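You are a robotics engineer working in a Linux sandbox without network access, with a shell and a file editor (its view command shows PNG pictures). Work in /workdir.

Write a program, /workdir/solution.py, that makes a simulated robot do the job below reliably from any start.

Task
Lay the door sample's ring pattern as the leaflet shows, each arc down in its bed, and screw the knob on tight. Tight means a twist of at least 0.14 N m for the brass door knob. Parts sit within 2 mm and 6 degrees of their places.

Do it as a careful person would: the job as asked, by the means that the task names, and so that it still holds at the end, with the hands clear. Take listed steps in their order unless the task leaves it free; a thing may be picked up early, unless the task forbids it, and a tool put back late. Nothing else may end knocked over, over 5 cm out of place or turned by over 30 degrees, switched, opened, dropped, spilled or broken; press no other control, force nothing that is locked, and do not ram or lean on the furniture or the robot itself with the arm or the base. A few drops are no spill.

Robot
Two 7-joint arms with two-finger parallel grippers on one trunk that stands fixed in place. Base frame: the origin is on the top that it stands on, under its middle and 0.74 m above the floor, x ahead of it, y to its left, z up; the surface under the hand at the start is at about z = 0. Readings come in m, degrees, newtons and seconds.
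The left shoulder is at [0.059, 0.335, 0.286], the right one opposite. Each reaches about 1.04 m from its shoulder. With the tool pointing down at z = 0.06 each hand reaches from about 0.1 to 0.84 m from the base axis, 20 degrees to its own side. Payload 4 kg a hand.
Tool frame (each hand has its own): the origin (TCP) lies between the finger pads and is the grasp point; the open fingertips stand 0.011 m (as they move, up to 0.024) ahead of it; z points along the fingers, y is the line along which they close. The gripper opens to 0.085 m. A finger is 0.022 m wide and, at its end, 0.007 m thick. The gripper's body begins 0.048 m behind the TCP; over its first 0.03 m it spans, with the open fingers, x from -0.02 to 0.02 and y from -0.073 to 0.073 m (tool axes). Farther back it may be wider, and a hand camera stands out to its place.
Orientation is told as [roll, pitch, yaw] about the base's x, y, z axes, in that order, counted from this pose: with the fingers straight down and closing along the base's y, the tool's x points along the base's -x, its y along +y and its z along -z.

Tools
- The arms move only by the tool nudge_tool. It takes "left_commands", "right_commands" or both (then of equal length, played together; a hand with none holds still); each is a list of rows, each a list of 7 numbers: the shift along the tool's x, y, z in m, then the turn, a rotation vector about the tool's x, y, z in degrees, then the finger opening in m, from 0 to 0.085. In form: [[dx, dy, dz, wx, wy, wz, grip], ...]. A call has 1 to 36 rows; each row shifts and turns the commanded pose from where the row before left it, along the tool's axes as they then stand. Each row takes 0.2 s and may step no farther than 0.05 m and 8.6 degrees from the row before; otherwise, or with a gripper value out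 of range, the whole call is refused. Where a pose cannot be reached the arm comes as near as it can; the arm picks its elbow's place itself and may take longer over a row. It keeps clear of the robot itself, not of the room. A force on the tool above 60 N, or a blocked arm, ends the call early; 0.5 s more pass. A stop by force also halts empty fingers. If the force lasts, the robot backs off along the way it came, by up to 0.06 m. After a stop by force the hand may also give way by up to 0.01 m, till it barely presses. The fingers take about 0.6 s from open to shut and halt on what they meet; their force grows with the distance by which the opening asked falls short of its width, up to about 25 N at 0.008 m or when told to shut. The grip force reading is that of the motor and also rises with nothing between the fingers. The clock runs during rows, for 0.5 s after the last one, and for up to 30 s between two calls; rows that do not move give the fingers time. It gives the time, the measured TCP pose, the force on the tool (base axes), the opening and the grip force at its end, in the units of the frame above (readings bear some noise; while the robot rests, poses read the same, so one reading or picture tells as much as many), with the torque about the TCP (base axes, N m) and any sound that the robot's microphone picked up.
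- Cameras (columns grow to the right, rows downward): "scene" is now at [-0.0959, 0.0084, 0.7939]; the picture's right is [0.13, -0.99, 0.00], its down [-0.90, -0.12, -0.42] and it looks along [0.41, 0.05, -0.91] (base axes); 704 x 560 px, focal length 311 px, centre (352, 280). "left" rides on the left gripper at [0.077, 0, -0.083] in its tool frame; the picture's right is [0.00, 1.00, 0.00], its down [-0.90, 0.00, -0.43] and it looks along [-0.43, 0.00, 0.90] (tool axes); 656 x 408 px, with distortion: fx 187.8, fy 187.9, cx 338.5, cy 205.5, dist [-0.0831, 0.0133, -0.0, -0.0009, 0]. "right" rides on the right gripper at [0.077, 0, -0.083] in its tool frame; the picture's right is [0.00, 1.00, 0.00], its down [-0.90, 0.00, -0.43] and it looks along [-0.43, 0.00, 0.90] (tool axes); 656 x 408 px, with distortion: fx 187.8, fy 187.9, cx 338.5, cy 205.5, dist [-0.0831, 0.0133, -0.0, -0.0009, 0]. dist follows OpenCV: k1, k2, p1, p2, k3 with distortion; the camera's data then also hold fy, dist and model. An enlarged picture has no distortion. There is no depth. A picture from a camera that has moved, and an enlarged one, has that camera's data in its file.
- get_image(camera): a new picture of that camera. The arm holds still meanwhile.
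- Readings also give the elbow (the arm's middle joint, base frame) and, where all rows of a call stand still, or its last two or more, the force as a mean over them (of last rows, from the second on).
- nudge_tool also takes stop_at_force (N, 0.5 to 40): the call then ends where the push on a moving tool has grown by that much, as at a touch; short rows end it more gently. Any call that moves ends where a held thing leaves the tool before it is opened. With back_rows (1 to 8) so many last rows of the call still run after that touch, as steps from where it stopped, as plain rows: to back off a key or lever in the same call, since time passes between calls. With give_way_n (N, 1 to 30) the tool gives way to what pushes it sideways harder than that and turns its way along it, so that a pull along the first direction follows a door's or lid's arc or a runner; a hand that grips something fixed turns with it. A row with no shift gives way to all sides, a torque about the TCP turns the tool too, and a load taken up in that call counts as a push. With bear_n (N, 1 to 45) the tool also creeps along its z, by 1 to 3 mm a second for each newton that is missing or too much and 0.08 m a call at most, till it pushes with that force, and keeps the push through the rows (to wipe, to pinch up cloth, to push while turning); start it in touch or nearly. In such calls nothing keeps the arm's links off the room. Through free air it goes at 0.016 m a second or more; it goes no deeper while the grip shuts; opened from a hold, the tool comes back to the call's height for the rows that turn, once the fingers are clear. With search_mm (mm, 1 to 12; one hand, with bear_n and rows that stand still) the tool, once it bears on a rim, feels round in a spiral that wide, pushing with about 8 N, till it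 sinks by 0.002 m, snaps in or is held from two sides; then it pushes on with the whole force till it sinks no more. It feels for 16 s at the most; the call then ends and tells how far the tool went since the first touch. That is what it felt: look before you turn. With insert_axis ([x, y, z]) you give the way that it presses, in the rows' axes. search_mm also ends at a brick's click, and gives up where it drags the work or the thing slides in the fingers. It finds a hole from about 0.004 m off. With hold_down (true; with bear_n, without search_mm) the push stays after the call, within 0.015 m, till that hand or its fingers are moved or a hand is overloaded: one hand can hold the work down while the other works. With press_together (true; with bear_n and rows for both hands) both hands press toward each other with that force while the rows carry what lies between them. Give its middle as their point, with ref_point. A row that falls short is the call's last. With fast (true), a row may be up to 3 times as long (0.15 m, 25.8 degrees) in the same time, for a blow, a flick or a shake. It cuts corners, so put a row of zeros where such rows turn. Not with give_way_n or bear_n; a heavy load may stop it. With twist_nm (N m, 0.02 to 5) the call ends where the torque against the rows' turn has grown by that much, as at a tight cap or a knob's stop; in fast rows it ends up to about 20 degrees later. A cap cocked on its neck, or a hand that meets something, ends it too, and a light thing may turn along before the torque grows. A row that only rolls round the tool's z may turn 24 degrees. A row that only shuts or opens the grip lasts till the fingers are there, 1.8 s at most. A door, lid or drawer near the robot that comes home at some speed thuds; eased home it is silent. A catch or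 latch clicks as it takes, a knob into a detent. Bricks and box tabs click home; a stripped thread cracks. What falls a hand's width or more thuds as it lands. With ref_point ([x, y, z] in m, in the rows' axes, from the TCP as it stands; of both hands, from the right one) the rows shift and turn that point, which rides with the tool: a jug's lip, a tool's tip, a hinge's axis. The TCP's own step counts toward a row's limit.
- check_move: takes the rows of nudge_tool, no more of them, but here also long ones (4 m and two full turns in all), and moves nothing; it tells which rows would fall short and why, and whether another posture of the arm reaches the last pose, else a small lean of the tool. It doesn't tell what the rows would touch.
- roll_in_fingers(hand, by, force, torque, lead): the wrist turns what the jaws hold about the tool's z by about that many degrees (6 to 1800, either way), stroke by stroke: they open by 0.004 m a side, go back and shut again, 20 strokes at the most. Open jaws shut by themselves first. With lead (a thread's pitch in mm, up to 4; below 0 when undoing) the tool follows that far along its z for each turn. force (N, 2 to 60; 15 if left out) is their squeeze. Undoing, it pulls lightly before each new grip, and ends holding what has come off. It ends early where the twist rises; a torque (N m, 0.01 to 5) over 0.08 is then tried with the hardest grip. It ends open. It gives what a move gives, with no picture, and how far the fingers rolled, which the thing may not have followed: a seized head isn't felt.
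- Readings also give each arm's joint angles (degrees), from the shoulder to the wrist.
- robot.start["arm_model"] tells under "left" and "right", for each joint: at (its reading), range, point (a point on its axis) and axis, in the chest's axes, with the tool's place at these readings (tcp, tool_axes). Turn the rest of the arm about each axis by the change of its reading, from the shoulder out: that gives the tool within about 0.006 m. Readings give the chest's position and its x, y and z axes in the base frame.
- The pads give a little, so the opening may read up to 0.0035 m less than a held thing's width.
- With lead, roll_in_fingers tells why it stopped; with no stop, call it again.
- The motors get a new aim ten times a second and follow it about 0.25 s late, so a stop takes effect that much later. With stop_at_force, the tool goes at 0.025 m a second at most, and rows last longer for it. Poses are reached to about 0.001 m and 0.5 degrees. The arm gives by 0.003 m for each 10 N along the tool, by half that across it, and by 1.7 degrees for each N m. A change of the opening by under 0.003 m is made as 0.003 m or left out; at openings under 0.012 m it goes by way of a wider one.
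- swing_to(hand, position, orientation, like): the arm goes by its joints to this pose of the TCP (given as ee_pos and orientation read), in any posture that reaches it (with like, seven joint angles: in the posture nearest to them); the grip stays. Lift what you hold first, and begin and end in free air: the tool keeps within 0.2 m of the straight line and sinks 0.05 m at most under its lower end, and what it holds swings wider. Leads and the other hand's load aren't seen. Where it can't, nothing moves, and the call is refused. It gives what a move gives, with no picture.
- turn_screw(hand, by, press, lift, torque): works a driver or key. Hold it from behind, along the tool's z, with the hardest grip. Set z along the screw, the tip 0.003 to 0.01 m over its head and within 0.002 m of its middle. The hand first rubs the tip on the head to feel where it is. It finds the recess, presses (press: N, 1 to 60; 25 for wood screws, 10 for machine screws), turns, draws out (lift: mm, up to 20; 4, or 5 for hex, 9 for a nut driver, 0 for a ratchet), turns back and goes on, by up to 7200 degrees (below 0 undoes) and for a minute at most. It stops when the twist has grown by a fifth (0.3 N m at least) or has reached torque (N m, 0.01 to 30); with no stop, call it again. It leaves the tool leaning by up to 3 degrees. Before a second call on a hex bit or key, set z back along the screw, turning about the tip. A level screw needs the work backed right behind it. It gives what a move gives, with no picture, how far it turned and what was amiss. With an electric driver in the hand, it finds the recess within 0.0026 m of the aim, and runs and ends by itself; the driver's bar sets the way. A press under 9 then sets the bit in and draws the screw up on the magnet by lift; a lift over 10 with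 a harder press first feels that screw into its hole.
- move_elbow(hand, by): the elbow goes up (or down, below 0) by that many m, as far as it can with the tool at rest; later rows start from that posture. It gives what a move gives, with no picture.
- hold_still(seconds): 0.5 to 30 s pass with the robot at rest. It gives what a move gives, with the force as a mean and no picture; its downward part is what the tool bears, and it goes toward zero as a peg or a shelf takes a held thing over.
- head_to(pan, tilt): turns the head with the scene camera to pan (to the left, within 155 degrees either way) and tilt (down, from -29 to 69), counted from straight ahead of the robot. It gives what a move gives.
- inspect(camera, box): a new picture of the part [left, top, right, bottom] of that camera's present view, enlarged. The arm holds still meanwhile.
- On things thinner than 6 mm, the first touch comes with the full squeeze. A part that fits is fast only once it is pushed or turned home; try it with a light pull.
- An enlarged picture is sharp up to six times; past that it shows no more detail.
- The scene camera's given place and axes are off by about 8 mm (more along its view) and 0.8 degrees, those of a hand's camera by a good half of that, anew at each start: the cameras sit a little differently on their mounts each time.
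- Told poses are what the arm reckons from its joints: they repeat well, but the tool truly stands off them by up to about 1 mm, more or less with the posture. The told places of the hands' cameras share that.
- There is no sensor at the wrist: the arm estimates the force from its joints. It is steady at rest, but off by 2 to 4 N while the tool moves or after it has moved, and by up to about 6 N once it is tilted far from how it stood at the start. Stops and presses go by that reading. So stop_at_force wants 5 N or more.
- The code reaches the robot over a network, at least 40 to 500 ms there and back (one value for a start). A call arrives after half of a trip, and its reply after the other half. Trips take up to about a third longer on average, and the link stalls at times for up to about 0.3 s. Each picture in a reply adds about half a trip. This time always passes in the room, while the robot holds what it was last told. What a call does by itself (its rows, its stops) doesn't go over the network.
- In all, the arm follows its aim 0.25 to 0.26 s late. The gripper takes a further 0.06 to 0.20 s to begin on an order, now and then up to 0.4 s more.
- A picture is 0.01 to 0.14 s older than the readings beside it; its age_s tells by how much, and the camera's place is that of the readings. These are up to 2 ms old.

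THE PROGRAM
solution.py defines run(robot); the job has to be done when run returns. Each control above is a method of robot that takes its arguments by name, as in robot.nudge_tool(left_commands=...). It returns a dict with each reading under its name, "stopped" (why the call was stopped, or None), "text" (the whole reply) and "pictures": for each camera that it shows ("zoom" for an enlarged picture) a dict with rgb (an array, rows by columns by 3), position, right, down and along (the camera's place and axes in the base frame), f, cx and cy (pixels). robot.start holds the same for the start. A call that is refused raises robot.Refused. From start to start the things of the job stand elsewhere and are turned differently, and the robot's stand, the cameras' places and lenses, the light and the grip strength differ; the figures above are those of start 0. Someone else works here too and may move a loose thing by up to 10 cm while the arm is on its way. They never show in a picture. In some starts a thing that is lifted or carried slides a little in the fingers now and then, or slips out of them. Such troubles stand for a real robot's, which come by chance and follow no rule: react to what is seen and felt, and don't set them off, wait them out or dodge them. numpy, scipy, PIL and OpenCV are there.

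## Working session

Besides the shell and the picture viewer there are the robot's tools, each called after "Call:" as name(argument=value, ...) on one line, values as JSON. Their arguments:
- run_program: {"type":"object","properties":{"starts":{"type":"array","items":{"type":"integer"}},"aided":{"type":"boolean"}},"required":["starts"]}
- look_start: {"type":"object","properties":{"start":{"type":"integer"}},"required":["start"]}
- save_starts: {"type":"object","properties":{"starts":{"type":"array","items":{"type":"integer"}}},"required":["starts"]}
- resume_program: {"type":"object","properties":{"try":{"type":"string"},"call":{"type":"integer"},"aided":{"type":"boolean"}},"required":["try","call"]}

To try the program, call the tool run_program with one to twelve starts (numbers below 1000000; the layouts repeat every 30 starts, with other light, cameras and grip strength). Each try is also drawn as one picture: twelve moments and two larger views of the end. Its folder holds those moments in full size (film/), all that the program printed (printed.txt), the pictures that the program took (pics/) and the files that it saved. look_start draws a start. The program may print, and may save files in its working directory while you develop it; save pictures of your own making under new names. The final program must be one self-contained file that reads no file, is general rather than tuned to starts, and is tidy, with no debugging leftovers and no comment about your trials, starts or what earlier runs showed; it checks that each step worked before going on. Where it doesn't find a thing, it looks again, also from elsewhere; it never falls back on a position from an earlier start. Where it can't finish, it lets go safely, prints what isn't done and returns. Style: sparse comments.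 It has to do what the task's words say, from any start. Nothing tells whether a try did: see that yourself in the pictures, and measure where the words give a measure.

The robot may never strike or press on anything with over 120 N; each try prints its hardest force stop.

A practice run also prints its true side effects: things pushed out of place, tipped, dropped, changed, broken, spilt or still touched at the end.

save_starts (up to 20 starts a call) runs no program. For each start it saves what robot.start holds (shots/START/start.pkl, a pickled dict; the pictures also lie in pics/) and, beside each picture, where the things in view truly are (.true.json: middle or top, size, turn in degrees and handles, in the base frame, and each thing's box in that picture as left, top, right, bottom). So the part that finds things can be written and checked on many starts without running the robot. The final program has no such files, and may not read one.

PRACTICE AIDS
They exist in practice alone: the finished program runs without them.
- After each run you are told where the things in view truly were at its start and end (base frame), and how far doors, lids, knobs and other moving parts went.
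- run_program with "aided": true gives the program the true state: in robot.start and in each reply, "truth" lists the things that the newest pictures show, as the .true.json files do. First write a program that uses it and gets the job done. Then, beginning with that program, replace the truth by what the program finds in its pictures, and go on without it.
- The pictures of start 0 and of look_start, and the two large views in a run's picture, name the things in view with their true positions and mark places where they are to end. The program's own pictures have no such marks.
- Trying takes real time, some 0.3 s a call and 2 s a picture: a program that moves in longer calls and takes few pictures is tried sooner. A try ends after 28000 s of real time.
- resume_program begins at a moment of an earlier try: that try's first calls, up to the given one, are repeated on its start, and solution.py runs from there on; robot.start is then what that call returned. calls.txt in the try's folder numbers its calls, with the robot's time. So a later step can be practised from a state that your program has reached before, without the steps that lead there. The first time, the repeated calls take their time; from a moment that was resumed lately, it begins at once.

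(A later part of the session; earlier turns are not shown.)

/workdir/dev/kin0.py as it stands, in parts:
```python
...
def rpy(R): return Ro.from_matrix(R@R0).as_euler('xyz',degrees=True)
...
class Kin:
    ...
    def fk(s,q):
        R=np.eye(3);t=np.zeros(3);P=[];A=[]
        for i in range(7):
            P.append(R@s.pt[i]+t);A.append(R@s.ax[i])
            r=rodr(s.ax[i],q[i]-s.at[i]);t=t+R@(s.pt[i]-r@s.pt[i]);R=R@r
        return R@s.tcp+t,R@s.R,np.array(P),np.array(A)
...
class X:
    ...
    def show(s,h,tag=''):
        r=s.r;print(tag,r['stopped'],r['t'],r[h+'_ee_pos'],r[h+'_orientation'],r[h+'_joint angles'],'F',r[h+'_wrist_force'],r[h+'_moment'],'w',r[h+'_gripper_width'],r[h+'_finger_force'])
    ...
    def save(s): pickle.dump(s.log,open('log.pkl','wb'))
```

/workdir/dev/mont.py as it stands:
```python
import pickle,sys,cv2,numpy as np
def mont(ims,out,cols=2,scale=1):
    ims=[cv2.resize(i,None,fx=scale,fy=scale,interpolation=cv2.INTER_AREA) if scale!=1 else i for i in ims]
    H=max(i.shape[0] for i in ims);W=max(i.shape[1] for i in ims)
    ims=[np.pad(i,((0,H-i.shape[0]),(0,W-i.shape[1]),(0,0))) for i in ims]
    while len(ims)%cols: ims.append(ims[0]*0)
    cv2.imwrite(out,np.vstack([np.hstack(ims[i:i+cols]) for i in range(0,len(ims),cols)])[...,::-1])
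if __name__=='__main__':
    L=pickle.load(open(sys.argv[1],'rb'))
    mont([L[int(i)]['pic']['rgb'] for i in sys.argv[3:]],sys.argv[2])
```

Call:
run_program(starts=[0], aided=true)

```text
start 0: the program ran to its end; ended at 77 s after 42 calls; force stops 0; side effects: none; picture: runs/007_start0/film.png
truly, at the start (base frame, m): cream inner arc middle [0.208, -0.43, 0.007], turned -31.0 degrees; teal inner arc middle [0.325, -0.379, 0.007], turned 160.0 degrees; gold middle arc middle [0.439, -0.443, 0.007], turned -167.0 degrees; cream middle arc middle [0.199, -0.273, 0.007], turned 76.0 degrees; gold middle arc middle [0.442, -0.219, 0.007], turned -72.0 degrees; cream middle arc middle [0.516, -0.089, 0.007], turned 77.0 degrees; teal outer arc middle [0.268, 0.242, 0.007], turned -89.0 degrees; gold outer arc middle [0.06, 0.17, 0.007], turned -87.0 degrees; teal outer arc middle [0.593, 0.408, 0.007], turned 47.0 degrees; gold outer arc middle [0.344, 0.267, 0.007], turned -103.0 degrees; cream corner arc middle [0.397, 0.403, 0.007], turned 127.0 degrees; cream corner arc middle [0.122, 0.041, 0.007], turned -89.0 degrees; cream corner arc middle [0.475, 0.251, 0.007], turned -21.0 degrees; cream corner arc middle [0.158, 0.514, 0.007], turned -31.0 degrees; brass door knob middle [0.319, -0.202, 0.019], turned -48.0 degrees; door sample leaflet middle [0.659, 0.027, 0.133], turned -91.0 degrees
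truly, at the end (base frame, m): cream inner arc middle [0.208, -0.43, 0.007], turned -31.0 degrees; teal inner arc middle [0.325, -0.379, 0.007], turned 160.0 degrees; gold middle arc middle [0.439, -0.443, 0.007], turned -167.0 degrees; cream middle arc middle [0.199, -0.273, 0.007], turned 76.0 degrees; gold middle arc middle [0.442, -0.219, 0.007], turned -72.0 degrees; cream middle arc middle [0.516, -0.089, 0.007], turned 77.0 degrees; teal outer arc middle [0.268, 0.242, 0.007], turned -89.0 degrees; gold outer arc middle [0.06, 0.17, 0.007], turned -87.0 degrees; teal outer arc middle [0.593, 0.408, 0.007], turned 47.0 degrees; gold outer arc middle [0.344, 0.267, 0.007], turned -103.0 degrees; cream corner arc middle [0.397, 0.403, 0.007], turned 127.0 degrees; cream corner arc middle [0.122, 0.041, 0.007], turned -89.0 degrees; cream corner arc middle [0.475, 0.251, 0.007], turned -21.0 degrees; brass door knob middle [0.319, -0.202, 0.019], turned -48.0 degrees
-0.5, 2.0] [0.14, 0.1, -0.07] w 0.0244 0.0
row [0, 0.0005, 0, 0, 0, 0] None 55.1 [0.3308, -0.08, 0.0999] [0.2, 0.0, -90.0] [41.6, 26.0, -1.3, 118.2, 1.2, 35.8, 46.2] F [-0.1, 0.4, 1.8] [-0.04, 0.14, -0.07] w 0.0244 0.1
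row [0, 0.0005, 0, 0, 0, 0] None 56.2 [0.3307, -0.08, 0.0998] [0.2, 0.0, -90.0] [41.7, 26.0, -1.3, 118.2, 1.2, 35.8, 46.2] F [-0.2, 0.4, 1.9] [-0.03, 0.12, -0.07] w 0.0244 0.1
row [0, 0.0005, 0, 0, 0, 0] None 57.3 [0.332, -0.0798, 0.0998] [0.2, 0.0, -90.0] [41.6, 26.1, -1.3, 118.0, 1.2, 35.9, 46.3] F [-0.2, -0.4, 3.0] [-0.09, -0.01, -0.01] w 0.0244 0.0
row [0, 0.0005, 0, 0, 0, 0] None 58.5 [0.3319, -0.0798, 0.0997] [0.2, 0.0, -90.0] [41.6, 26.1, -1.3, 118.0, 1.2, 35.8, 46.3] F [-0.2, -0.4, 3.0] [-0.08, 0.0, -0.02] w 0.0244 0.0
row [0, 0, 0, 0, 0, 0.2] None 59.6 [0.3319, -0.0798, 0.0997] [0.2, 0.0, -90.0] [41.6, 26.1, -1.3, 118.0, 1.2, 35.8, 46.3] F [-0.2, -0.4, 2.9] [-0.08, 0.0, -0.01] w 0.0244 0.0
row [0, 0, 0, 0, 0, 0.2] None 60.7 [0.3318, -0.0798, 0.0997] [0.2, 0.0, -90.4] [41.7, 26.1, -1.2, 118.0, 1.1, 35.8, 45.9] F [0.0, -0.2, 3.0] [-0.06, 0.1, 0.01] w 0.0244 0.0
row [0, 0, 0, 0, 0, 0.2] None 61.8 [0.3319, -0.0798, 0.0997] [0.2, 0.0, -90.4] [41.7, 26.1, -1.2, 118.0, 1.1, 35.8, 45.9] F [0.1, -0.1, 3.0] [-0.05, 0.1, 0.01] w 0.0244 0.1
row [0, 0, 0, 0, 0, 0.2] None 62.9 [0.3319, -0.0798, 0.0996] [0.2, 0.0, -90.9] [41.8, 26.1, -1.0, 118.0, 1.0, 35.8, 45.5] F [-0.1, 0.0, 2.5] [0.02, 0.05, 0.03] w 0.0244 0.0
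row [0, 0, 0.01, 0, 0, 0] None 64.1 [0.3327, -0.0801, 0.0904] [0.1, -0.1, -91.0] [41.7, 27.3, -1.1, 118.5, 1.1, 34.1, 45.5] F [0.9, -1.5, 1.4] [0.25, 0.25, 0.07] w 0.0244 0.1
row [0, 0, -0.01, 0, 0, 0] None 65.2 [0.3321, -0.08, 0.1005] [0.2, 0.0, -90.9] [41.6, 26.0, -1.2, 118.0, 1.1, 35.9, 45.5] F [1.5, -0.9, 1.1] [0.3, 0.24, -0.07] w 0.0244 0.1
row [0, 0, 0.01, 0, 0, 0] None 66.3 [0.3314, -0.0795, 0.0897] [0.1, -0.1, -90.9] [41.7, 27.4, -1.2, 118.6, 1.2, 34.0, 45.3] F [0.8, -1.1, 1.8] [0.12, 0.06, 0.24] w 0.0244 0.0
row [0, 0, -0.01, 0, 0, 0] None 67.4 [0.3321, -0.08, 0.1006] [0.2, 0.0, -90.9] [41.5, 25.9, -1.3, 118.1, 1.2, 35.9, 45.4] F [-0.7, -0.7, 0.4] [0.13, -0.1, -0.04] w 0.0248 0.0
grip None 68.7 [0.332, -0.0799, 0.1002] [0.2, 0.0, -90.9] [41.5, 26.0, -1.3, 118.0, 1.2, 35.9, 45.4] F [-0.7, -0.7, 0.4] [0.13, -0.09, -0.04] w 0.0295 0.0
swing [ -8.  19.   0. 136.   0.  25. 168.] 0.0000 None 76.0 [0.3294, -0.3678, 0.0897] [-0.1, -0.3, -20.0] [-8.8, 19.0, -0.9, 135.8, 1.1, 25.0, 166.9] F [1.1, 0.7, 2.0] [-0.08, 0.09, 0.11] w 0.0295 0.0
```

```bash
cd /workdir; grep '^row' runs/007_start0/printed.txt | head -16| cut -c1-130; grep REF runs/007_start0/printed.txt; python3 dev/mont.py runs/007_start0/log.pkl v/a.png 0 1 2 3 4
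```

```text
row [0, 0, 0, 0, 0, 0] None 38.4 [0.3297, -0.08, 0.0999] [0.2, 0.0, -90.0] [41.8, 25.9, -1.3, 118.3, 1.2, 35.7, 46.2] F [0.1, 1.0,
row [0, 0, 0, 0, 0, 0] None 39.5 [0.3297, -0.08, 0.0999] [0.2, 0.0, -90.0] [41.8, 25.9, -1.3, 118.3, 1.2, 35.7, 46.2] F [0.1, 0.9,
row [0, 0, 0, 0, 0, 0] None 40.6 [0.3297, -0.08, 0.0999] [0.2, 0.0, -90.0] [41.8, 25.9, -1.3, 118.3, 1.2, 35.7, 46.2] F [0.2, 0.9,
row [0.0003, 0, 0, 0, 0, 0] None 41.7 [0.3297, -0.08, 0.0999] [0.2, 0.0, -90.0] [41.8, 25.9, -1.3, 118.3, 1.2, 35.7, 46.2] F [0.1,
row [0.0003, 0, 0, 0, 0, 0] None 42.9 [0.3295, -0.0789, 0.1] [0.2, 0.0, -90.0] [41.9, 25.9, -1.3, 118.2, 1.2, 35.8, 46.0] F [0.1, 
row [0.0003, 0, 0, 0, 0, 0] None 44.0 [0.3295, -0.0789, 0.0999] [0.2, 0.0, -90.0] [41.9, 26.0, -1.3, 118.2, 1.2, 35.8, 46.1] F [0.
row [0.0003, 0, 0, 0, 0, 0] None 45.1 [0.3295, -0.0789, 0.0999] [0.2, 0.0, -90.0] [41.9, 26.0, -1.3, 118.2, 1.2, 35.8, 46.1] F [0.
row [0.0003, 0, 0, 0, 0, 0] None 46.2 [0.3295, -0.0789, 0.0999] [0.2, 0.0, -90.0] [41.9, 26.0, -1.3, 118.2, 1.2, 35.8, 46.1] F [0.
row [0.0003, 0, 0, 0, 0, 0] None 47.3 [0.3298, -0.078, 0.1] [0.2, 0.0, -89.9] [42.0, 26.0, -1.3, 118.1, 1.2, 35.8, 45.9] F [0.2, -
row [-0.0003, 0, 0, 0, 0, 0] None 48.4 [0.3298, -0.078, 0.1] [0.2, 0.0, -90.0] [42.0, 26.0, -1.3, 118.1, 1.2, 35.8, 45.9] F [0.2, 
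row [-0.0003, 0, 0, 0, 0, 0] None 49.6 [0.3297, -0.0791, 0.0998] [0.2, 0.0, -90.0] [41.9, 26.0, -1.3, 118.2, 1.2, 35.7, 46.0] F [0
row [-0.0003, 0, 0, 0, 0, 0] None 50.7 [0.3297, -0.079, 0.0999] [0.2, 0.0, -90.0] [41.9, 26.0, -1.3, 118.2, 1.2, 35.8, 46.0] F [0.
row [-0.0003, 0, 0, 0, 0, 0] None 51.8 [0.3297, -0.079, 0.0999] [0.2, 0.0, -90.0] [41.9, 26.0, -1.3, 118.2, 1.2, 35.8, 46.0] F [0.
row [-0.0003, 0, 0, 0, 0, 0] None 52.9 [0.33, -0.0802, 0.0999] [0.2, 0.0, -90.0] [41.7, 25.9, -1.3, 118.3, 1.2, 35.7, 46.2] F [0.0
row [-0.0003, 0, 0, 0, 0, 0] None 54.0 [0.33, -0.0801, 0.0999] [0.2, 0.0, -90.0] [41.8, 25.9, -1.3, 118.3, 1.2, 35.7, 46.2] F [0.0
row [0, 0.0005, 0, 0, 0, 0] None 55.1 [0.3308, -0.08, 0.0999] [0.2, 0.0, -90.0] [41.6, 26.0, -1.3, 118.2, 1.2, 35.8, 46.2] F [-0.1
```

View /workdir/v/a.png

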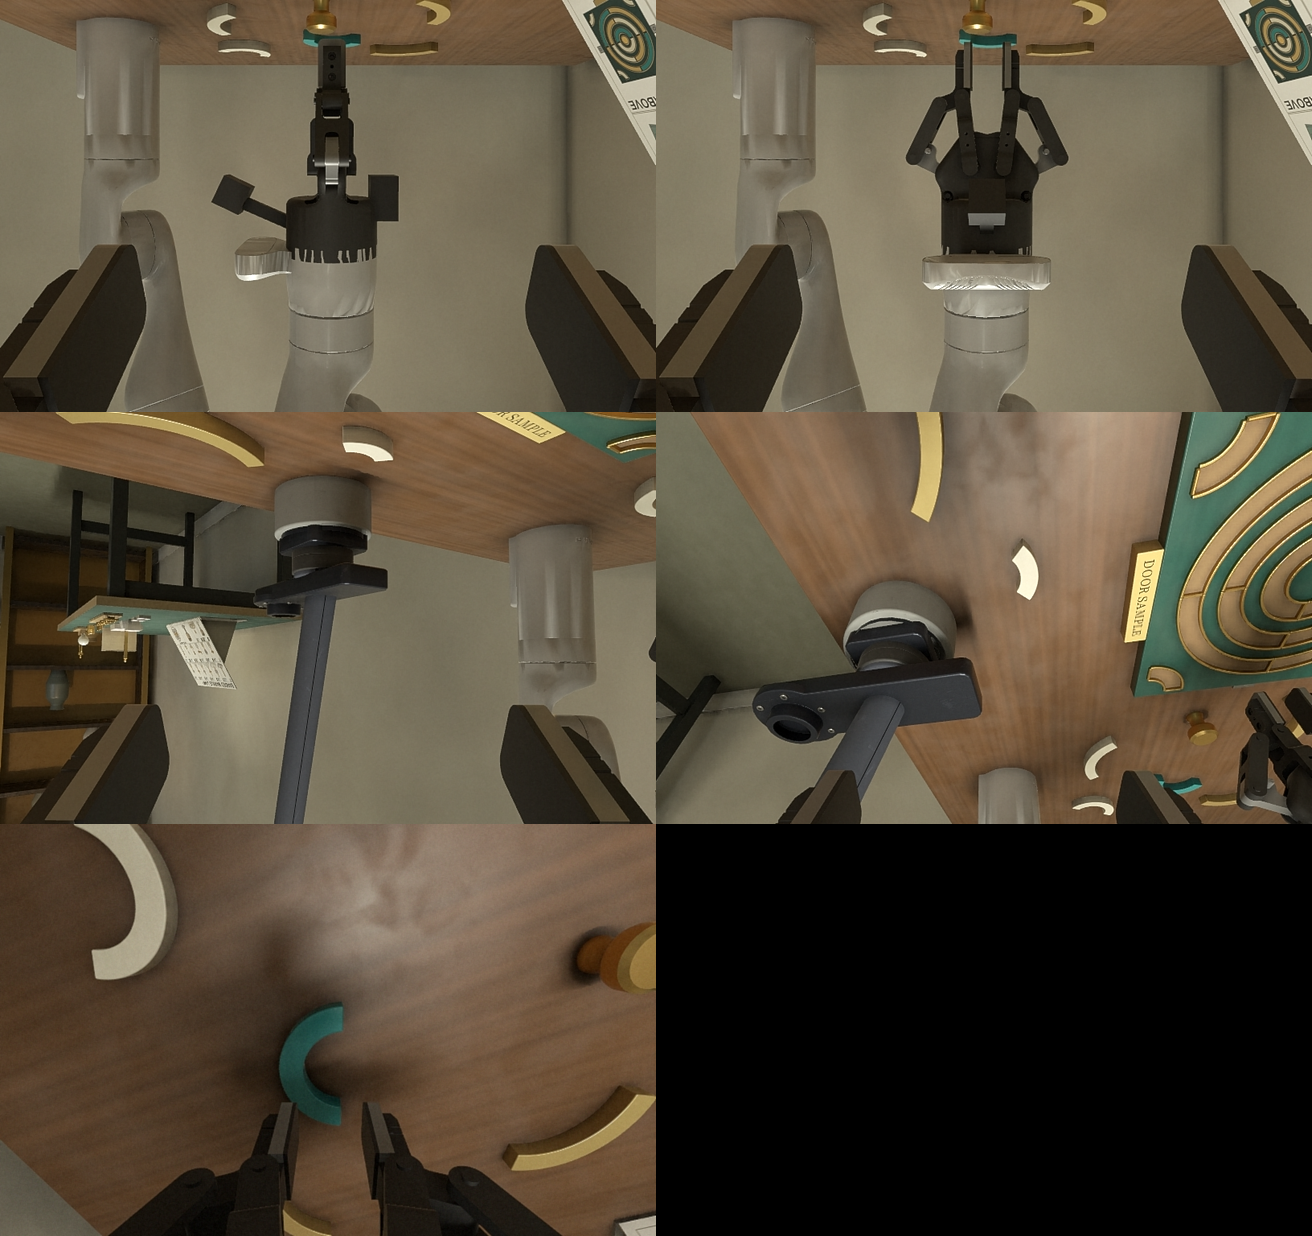

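```bash
cd /workdir/dev; cat > e6.py <<'E'
def run(robot):
    x=X(robot)
    for h,s in (('left',1),('right',-1)):
        q7=np.sign(x.r[h+'_joint angles'][6])*90
        k=x.k[h];q=np.radians([-s*0+(-15 if s>0 else -15),0,0,100,0,80,q7])
        p,R,P,A=k.fk(q);print(h,p,rpy(R))
        x.r=robot.swing_to(hand=h,position=list(map(float,p)),orientation=list(map(float,rpy(R))),like=list(map(float,np.degrees(q))));x.show(h)
    def add(c,box,tag):
        z=robot.inspect(camera=c,box=list(map(float,box)))
        x.log.append(dict(h=c,tag=tag,pic=z['pictures']['zoom'],truth=z.get('truth')))
    for h in('left','right'): add(h,[110,0,566,260],'park')
    f=robot.start['pictures']['scene']['f']
    for pan,tilt in ((35,55),(-35,55),(0,58)):
        x.r=robot.head_to(pan=pan,tilt=tilt);print(x.r['t'],x.r['head pan, tilt'])
        a=f/640
        add('scene',[352-352*a,280-280*a,352+352*a,280+280*a],'scene')
    x.save()
E
cat kin0.py e6.py > ../solution.py
```

```text
(no output)
```

Call:
run_program(starts=[32,35], aided=true)

```text
start 32: the program ran to its end; ended at 17 s after 10 calls; force stops 0; side effects: none; picture: runs/008_start32/film.png
truly, at the start (base frame, m): cream inner arc middle [0.186, -0.37, 0.007], turned -66.0 degrees; teal inner arc middle [0.394, -0.645, 0.007], turned -38.0 degrees; gold middle arc middle [0.334, -0.447, 0.007], turned -15.0 degrees; cream middle arc middle [0.56, -0.59, 0.007], turned 62.0 degrees; cream middle arc middle [0.463, -0.481, 0.007], turned 21.0 degrees; teal outer arc middle [0.372, 0.001, 0.007], turned -7.0 degrees; gold outer arc middle [0.541, 0.073, 0.007], turned -163.0 degrees; teal outer arc middle [0.471, 0.195, 0.007], turned -8.0 degrees; gold outer arc middle [0.097, 0.098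, 0.007], turned 100.0 degrees; cream corner arc middle [0.4, 0.12, 0.007], turned -162.0 degrees; cream corner arc middle [0.555, 0.293, 0.007], turned 130.0 degrees; cream corner arc middle [0.234, 0.297, 0.007], turned 47.0 degrees; cream corner arc middle [0.282, 0.156, 0.007], turned 149.0 degrees; brass door knob middle [0.323, -0.548, 0.019], turned -10.0 degrees; door sample leaflet middle [0.659, -0.2, 0.133], turned -90.0 degrees
truly, at the end (base frame, m): cream inner arc middle [0.186, -0.37, 0.007], turned -66.0 degrees; teal inner arc middle [0.394, -0.645, 0.007], turned -38.0 degrees; gold middle arc middle [0.334, -0.447, 0.007], turned -15.0 degrees; cream middle arc middle [0.56, -0.59, 0.007], turned 62.0 degrees; gold middle arc middle [0.18, -0.545, 0.007], turned -82.0 degrees; cream middle arc middle [0.463, -0.481, 0.007], turned 21.0 degrees; teal outer arc middle [0.372, 0.001, 0.007], turned -7.0 degrees; gold outer arc middle [0.541, 0.073, 0.007], turned -163.0 degrees; teal outer arc middle [0.471, 0.195, 0.007], turned -8.0 degrees; gold outer arc middle [0.097, 0.098, 0.007], turned 100.0 degrees; cream corner arc middle [0.4, 0.12, 0.007], turned -162.0 degrees; cream corner arc middle [0.555, 0.293, 0.007], turned 130.0 degrees; cream corner arc middle [0.234, 0.297, 0.007], turned 47.0 degrees; cream corner arc middle [0.282, 0.156, 0.007], turned 149.0 degrees; brass door knob middle [0.323, -0.548, 0.019], turned -10.0 degrees; door sample leaflet middle [0.659, -0.2, 0.133], turned -90.0 degrees
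left [0.3593641  0.40891071 0.34265684] [-2.99172947e-03  1.34245495e-04  1.05003667e+02]
 None 3.9 [0.3594, 0.4094, 0.3428] [-0.1, -0.2, 105.2] [-8.0, -0.2, 6.9, 100.1, 0.2, 80.0, 89.6] F [1.1, 0.1, -0.1] [0.08, 0.21, 0.05] w 0.0853 0.1
right [ 0.35930012 -0.40868253  0.34261146] [ 9.24392549e-03 -2.74304107e-03  7.50093168e+01]
 None 8.2 [0.3593, -0.4088, 0.3423] [0.1, -0.1, 74.8] [-6.4, -0.1, 8.6, 100.2, 0.0, 80.1, -90.1] F [-0.1, 1.9, -1.1] [-0.25, -0.02, -0.1] w 0.0853 0.0
11.1 [35.0, 55.1]
13.7 [-34.9, 55.1]
16.0 [-0.1, 58.0]

start 35: the program ran to its end; ended at 15 s after 10 calls; force stops 0; side effects: none; picture: runs/008_start35/film.png
truly, at the start (base frame, m): cream inner arc middle [0.447, -0.297, 0.007], turned 177.0 degrees; teal inner arc middle [0.179, -0.355, 0.007], turned 58.0 degrees; gold middle arc middle [0.342, -0.097, 0.007], turned -159.0 degrees; cream middle arc middle [0.13, 0.036, 0.007], turned -76.0 degrees; gold middle arc middle [0.155, -0.121, 0.007], turned -23.0 degrees; cream middle arc middle [0.477, -0.169, 0.007], turned -26.0 degrees; teal outer arc middle [0.175, 0.341, 0.007], turned 60.0 degrees; gold outer arc middle [0.581, 0.487, 0.007], turned 46.0 degrees; teal outer arc middle [0.396, 0.498, 0.007], turned 16.0 degrees; gold outer arc middle [0.304, 0.36, 0.007], turned -72.0 degrees; cream corner arc middle [0.274, 0.63, 0.007], turned 81.0 degrees; cream corner arc middle [0.37, 0.64, 0.007], turned 154.0 degrees; cream corner arc middle [0.277, 0.248, 0.007], turned 14.0 degrees; cream corner arc middle [0.455, 0.3, 0.007], turned 145.0 degrees; brass door knob middle [0.309, -0.344, 0.019], turned 47.0 degrees; door sample leaflet middle [0.648, 0.121, 0.133], turned -92.0 degrees
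truly, at the end (base frame, m): cream inner arc middle [0.447, -0.297, 0.007], turned 177.0 degrees; teal inner arc middle [0.179, -0.355, 0.007], turned 58.0 degrees; gold middle arc middle [0.342, -0.097, 0.007], turned -159.0 degrees; cream middle arc middle [0.13, 0.036, 0.007], turned -76.0 degrees; gold middle arc middle [0.155, -0.121, 0.007], turned -23.0 degrees; cream middle arc middle [0.477, -0.169, 0.007], turned -26.0 degrees; teal outer arc middle [0.175, 0.341, 0.007], turned 60.0 degrees; gold outer arc middle [0.581, 0.487, 0.007], turned 46.0 degrees; teal outer arc middle [0.396, 0.498, 0.007], turned 16.0 degrees; gold outer arc middle [0.304, 0.36, 0.007], turned -72.0 degrees; cream corner arc middle [0.274, 0.63, 0.007], turned 81.0 degrees; cream corner arc middle [0.37, 0.64, 0.007], turned 154.0 degrees; cream corner arc middle [0.277, 0.248, 0.007], turned 14.0 degrees; cream corner arc middle [0.455, 0.3, 0.007], turned 145.0 degrees; brass door knob middle [0.309, -0.344, 0.019], turned 47.0 degrees
left [0.35953491 0.40874876 0.34272707] [ 4.47223855e-03 -1.65235771e-03 -7.49935706e+01]
 None 3.2 [0.3594, 0.4086, 0.3426] [0.1, 0.0, -75.1] [-9.8, -0.2, 5.2, 100.2, 0.0, 79.9, -90.0] F [2.0, 1.9, 2.1] [-0.11, 0.21, -0.06] w 0.0851 0.0
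right [ 0.35951967 -0.40896676  0.34265632] [-9.67926418e-04 -2.10142990e-03 -1.05003025e+02]
 None 6.8 [0.3591, -0.4086, 0.3425] [0.2, 0.0, -104.9] [-8.0, -0.4, 6.9, 100.4, 0.1, 79.8, 90.0] F [-0.1, 0.4, 0.9] [0.17, -0.11, 0.18] w 0.0851 0.1
9.6 [34.9, 54.9]
12.3 [-34.9, 54.9]
14.7 [-0.1, 58.0]
```

```bash
cd /workdir; python3 dev/mont.py runs/008_start32/log.pkl v/a.png 2 3 0 1 4
```

```text
(no output)
```

View /workdir/v/a.png

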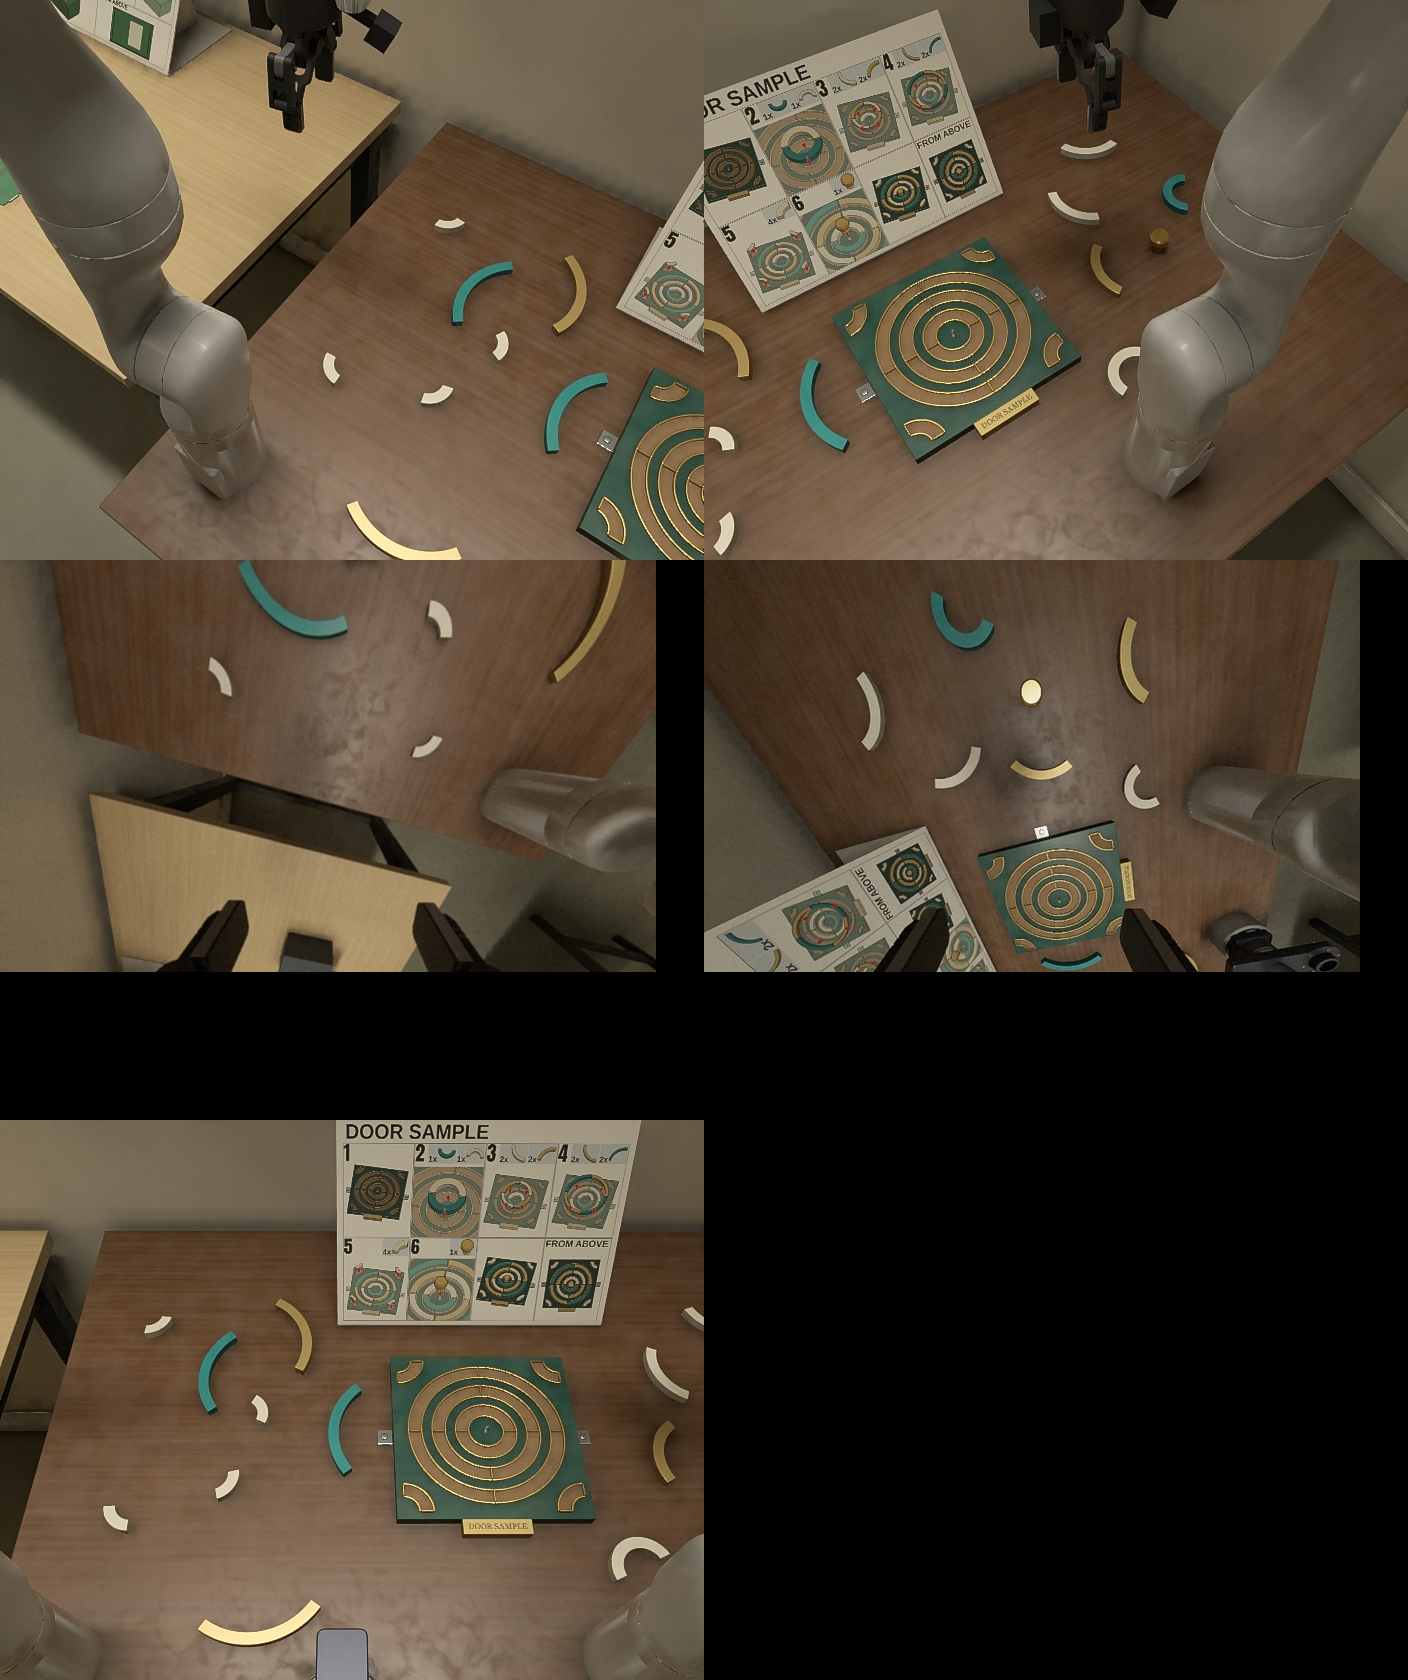

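```bash
cd /workdir/dev; sed -i "s/q7=np.sign.*/q7=-90/; s/((35,55),(-35,55),(0,58))/((35,58),(-35,58),(0,60))/; s/;x.show(h)\$//; s/;print(h,p,rpy(R))//; s/;print(x.r\['t'\].*//" e6.py; cat kin0.py e6.py > ../solution.py
```

```text
(no output)
```

Call:
run_program(starts=[36,43,44,45], aided=true)

```text
start 36: the program ran to its end; ended at 30 s after 10 calls; force stops 0; side effects: none; picture: runs/009_start36/film.png
truly, at the start (base frame, m): cream inner arc middle [0.214, -0.353, 0.007], turned 141.0 degrees; teal inner arc middle [0.364, -0.379, 0.007], turned -49.0 degrees; gold middle arc middle [0.347, -0.518, 0.007], turned 143.0 degrees; cream middle arc middle [0.395, -0.276, 0.007], turned 1.0 degrees; gold middle arc middle [0.093, -0.239, 0.007], turned 166.0 degrees; cream middle arc middle [0.539, -0.377, 0.007], turned -46.0 degrees; teal outer arc middle [0.361, 0.433, 0.007], turned 11.0 degrees; gold outer arc middle [0.191, 0.374, 0.007], turned 56.0 degrees; teal outer arc middle [0.495, 0.241, 0.007], turned 177.0 degrees; gold outer arc middle [0.256, 0.151, 0.007], turned -159.0 degrees; cream corner arc middle [0.297, 0.236, 0.007], turned -31.0 degrees; cream corner arc middle [0.376, 0.237, 0.007], turned 141.0 degrees; cream corner arc middle [0.138, 0.235, 0.007], turned -29.0 degrees; cream corner arc middle [0.354, 0.349, 0.007], turned 84.0 degrees; brass door knob middle [0.119, -0.127, 0.019], turned -149.0 degrees; door sample leaflet middle [0.582, -0.058, 0.133], turned -96.0 degrees
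truly, at the end (base frame, m): cream inner arc middle [0.214, -0.353, 0.007], turned 141.0 degrees; teal inner arc middle [0.364, -0.379, 0.007], turned -49.0 degrees; gold middle arc middle [0.347, -0.518, 0.007], turned 143.0 degrees; cream middle arc middle [0.395, -0.276, 0.007], turned 1.0 degrees; gold middle arc middle [0.093, -0.239, 0.007], turned 166.0 degrees; cream middle arc middle [0.539, -0.377, 0.007], turned -46.0 degrees; teal outer arc middle [0.361, 0.433, 0.007], turned 11.0 degrees; gold outer arc middle [0.191, 0.374, 0.007], turned 56.0 degrees; teal outer arc middle [0.495, 0.241, 0.007], turned 177.0 degrees; gold outer arc middle [0.256, 0.151, 0.007], turned -159.0 degrees; cream corner arc middle [0.297, 0.236, 0.007], turned -31.0 degrees; cream corner arc middle [0.376, 0.237, 0.007], turned 141.0 degrees; cream corner arc middle [0.138, 0.235, 0.007], turned -29.0 degrees; cream corner arc middle [0.354, 0.349, 0.007], turned 84.0 degrees; brass door knob middle [0.119, -0.127, 0.019], turned -149.0 degrees

start 43: the program ran to its end; ended at 21 s after 10 calls; force stops 0; side effects: none; picture: runs/009_start43/film.png
truly, at the start (base frame, m): cream inner arc middle [0.049, -0.099, 0.007], turned -164.0 degrees; teal inner arc middle [0.579, -0.442, 0.007], turned -11.0 degrees; gold middle arc middle [0.32, -0.244, 0.007], turned -67.0 degrees; cream middle arc middle [0.157, -0.171, 0.007], turned 7.0 degrees; gold middle arc middle [0.203, -0.296, 0.007], turned 129.0 degrees; cream middle arc middle [0.365, -0.379, 0.007], turned 172.0 degrees; teal outer arc middle [0.248, 0.216, 0.007], turned -91.0 degrees; gold outer arc middle [0.424, 0.239, 0.007], turned -84.0 degrees; teal outer arc middle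 [0.577, 0.423, 0.007], turned -134.0 degrees; gold outer arc middle [0.343, 0.295, 0.007], turned -91.0 degrees; cream corner arc middle [0.361, 0.538, 0.007], turned -68.0 degrees; cream corner arc middle [0.158, 0.272, 0.007], turned -104.0 degrees; cream corner arc middle [0.198, 0.341, 0.007], turned -84.0 degrees; brass door knob middle [0.527, -0.112, 0.019], turned 67.0 degrees; door sample leaflet middle [0.663, 0.037, 0.133], turned -91.0 degrees
truly, at the end (base frame, m): cream inner arc middle [0.049, -0.099, 0.007], turned -164.0 degrees; teal inner arc middle [0.579, -0.442, 0.007], turned -11.0 degrees; gold middle arc middle [0.32, -0.244, 0.007], turned -67.0 degrees; cream middle arc middle [0.157, -0.171, 0.007], turned 7.0 degrees; gold middle arc middle [0.203, -0.296, 0.007], turned 129.0 degrees; cream middle arc middle [0.365, -0.379, 0.007], turned 172.0 degrees; teal outer arc middle [0.248, 0.216, 0.007], turned -91.0 degrees; gold outer arc middle [0.424, 0.239, 0.007], turned -84.0 degrees; teal outer arc middle [0.577, 0.423, 0.007], turned -134.0 degrees; gold outer arc middle [0.343, 0.295, 0.007], turned -91.0 degrees; cream corner arc middle [0.361, 0.538, 0.007], turned -68.0 degrees; cream corner arc middle [0.158, 0.272, 0.007], turned -104.0 degrees; cream corner arc middle [0.198, 0.341, 0.007], turned -84.0 degrees; brass door knob middle [0.527, -0.112, 0.019], turned 67.0 degrees

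start 44: the program ran to its end; ended at 23 s after 10 calls; force stops 0; side effects: none; picture: runs/009_start44/film.png
truly, at the start (base frame, m): cream inner arc middle [0.229, -0.477, 0.007], turned -42.0 degrees; teal inner arc middle [0.48, -0.589, 0.007], turned 180.0 degrees; gold middle arc middle [0.155, -0.322, 0.007], turned 90.0 degrees; cream middle arc middle [0.369, -0.597, 0.007], turned 106.0 degrees; gold middle arc middle [0.332, -0.429, 0.007], turned -80.0 degrees; cream middle arc middle [0.421, -0.475, 0.007], turned 50.0 degrees; teal outer arc middle [0.09, -0.144, 0.007], turned -18.0 degrees; gold outer arc middle [0.402, 0.055, 0.007], turned -87.0 degrees; teal outer arc middle [0.474, 0.07, 0.007], turned -90.0 degrees; gold outer arc middle [0.296, 0.075, 0.007], turned -133.0 degrees; cream corner arc middle [0.148, 0.19, 0.007], turned 19.0 degrees; cream corner arc middle [0.102, 0.033, 0.007], turned -36.0 degrees; cream corner arc middle [0.557, 0.097, 0.007], turned 37.0 degrees; cream corner arc middle [0.317, 0.248, 0.007], turned -127.0 degrees; brass door knob middle [0.047, -0.433, 0.019], turned -106.0 degrees; door sample leaflet middle [0.661, -0.202, 0.133], turned -89.0 degrees
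truly, at the end (base frame, m): cream inner arc middle [0.229, -0.477, 0.007], turned -42.0 degrees; teal inner arc middle [0.48, -0.589, 0.007], turned 180.0 degrees; gold middle arc middle [0.155, -0.322, 0.007], turned 90.0 degrees; cream middle arc middle [0.369, -0.597, 0.007], turned 106.0 degrees; gold middle arc middle [0.332, -0.429, 0.007], turned -80.0 degrees; cream middle arc middle [0.421, -0.475, 0.007], turned 50.0 degrees; teal outer arc middle [0.09, -0.144, 0.007], turned -18.0 degrees; gold outer arc middle [0.402, 0.055, 0.007], turned -87.0 degrees; teal outer arc middle [0.474, 0.07, 0.007], turned -90.0 degrees; gold outer arc middle [0.296, 0.075, 0.007], turned -133.0 degrees; cream corner arc middle [0.148, 0.19, 0.007], turned 19.0 degrees; cream corner arc middle [0.102, 0.033, 0.007], turned -36.0 degrees; cream corner arc middle [0.557, 0.097, 0.007], turned 37.0 degrees; cream corner arc middle [0.317, 0.248, 0.007], turned -127.0 degrees; brass door knob middle [0.047, -0.433, 0.019], turned -106.0 degrees; door sample leaflet middle [0.661, -0.202, 0.133], turned -89.0 degrees

start 45: the program ran to its end; ended at 25 s after 10 calls; force stops 0; side effects: none; picture: runs/009_start45/film.png
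truly, at the start (base frame, m): cream inner arc middle [0.219, -0.366, 0.007], turned -16.0 degrees; teal inner arc middle [0.413, -0.271, 0.007], turned -28.0 degrees; gold middle arc middle [0.16, -0.082, 0.007], turned -46.0 degrees; cream middle arc middle [0.128, -0.217, 0.007], turned -111.0 degrees; gold middle arc middle [0.349, -0.122, 0.007], turned 43.0 degrees; cream middle arc middle [0.482, -0.122, 0.007], turned 73.0 degrees; teal outer arc middle [0.167, 0.235, 0.007], turned 74.0 degrees; gold outer arc middle [0.41, 0.433, 0.007], turned -96.0 degrees; teal outer arc middle [0.619, 0.403, 0.007], turned 24.0 degrees; gold outer arc middle [0.273, 0.377, 0.007], turned -172.0 degrees; cream corner arc middle [0.158, 0.401, 0.007], turned -120.0 degrees; cream corner arc middle [0.308, 0.567, 0.007], turned 109.0 degrees; cream corner arc middle [0.217, 0.503, 0.007], turned 24.0 degrees; cream corner arc middle [0.209, 0.587, 0.007], turned 170.0 degrees; brass door knob middle [0.54, -0.272, 0.019], turned 163.0 degrees; door sample leaflet middle [0.66, 0.106, 0.133], turned -89.0 degrees
truly, at the end (base frame, m): cream inner arc middle [0.219, -0.366, 0.007], turned -16.0 degrees; teal inner arc middle [0.413, -0.271, 0.007], turned -28.0 degrees; gold middle arc middle [0.16, -0.082, 0.007], turned -46.0 degrees; cream middle arc middle [0.128, -0.217, 0.007], turned -111.0 degrees; gold middle arc middle [0.349, -0.122, 0.007], turned 43.0 degrees; cream middle arc middle [0.482, -0.122, 0.007], turned 73.0 degrees; teal outer arc middle [0.167, 0.235, 0.007], turned 74.0 degrees; gold outer arc middle [0.41, 0.433, 0.007], turned -96.0 degrees; teal outer arc middle [0.619, 0.403, 0.007], turned 24.0 degrees; gold outer arc middle [0.273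, 0.377, 0.007], turned -172.0 degrees; cream corner arc middle [0.158, 0.401, 0.007], turned -120.0 degrees; cream corner arc middle [0.308, 0.567, 0.007], turned 109.0 degrees; cream corner arc middle [0.217, 0.503, 0.007], turned 24.0 degrees; cream corner arc middle [0.209, 0.587, 0.007], turned 170.0 degrees; brass door knob middle [0.54, -0.272, 0.019], turned 163.0 degrees
```

```bash
cd /workdir/dev; cat > t1.py <<'E'
import pickle,numpy as np,cv2
from mont import mont
ims=[]
for run,i in (('009_start44',1),('009_start45',4)):
    p=pickle.load(open(f'../runs/{run}/log.pkl','rb'))[i]['pic']
    rgb=p['rgb'];l=np.log(cv2.GaussianBlur(rgb.astype(np.float32),(0,0),.8)+12)
    g=np.sqrt((cv2.Sobel(l,-1,1,0)**2+cv2.Sobel(l,-1,0,1)**2).mean(2))/8
    green=2*l[...,1]-l[...,0]-l[...,2];warm=l[...,0]-l[...,2]
    u=lambda a:np.repeat(np.clip(a,0,255).astype(np.uint8)[...,None],3,2)
    ims+=[rgb,u(g*2500),u(green*400+40)]
mont([ims[k] for k in (0,3,1,4,2,5)],'../v/a.png',2,.9)
E
python3 t1.py
```

```text
(no output)
```

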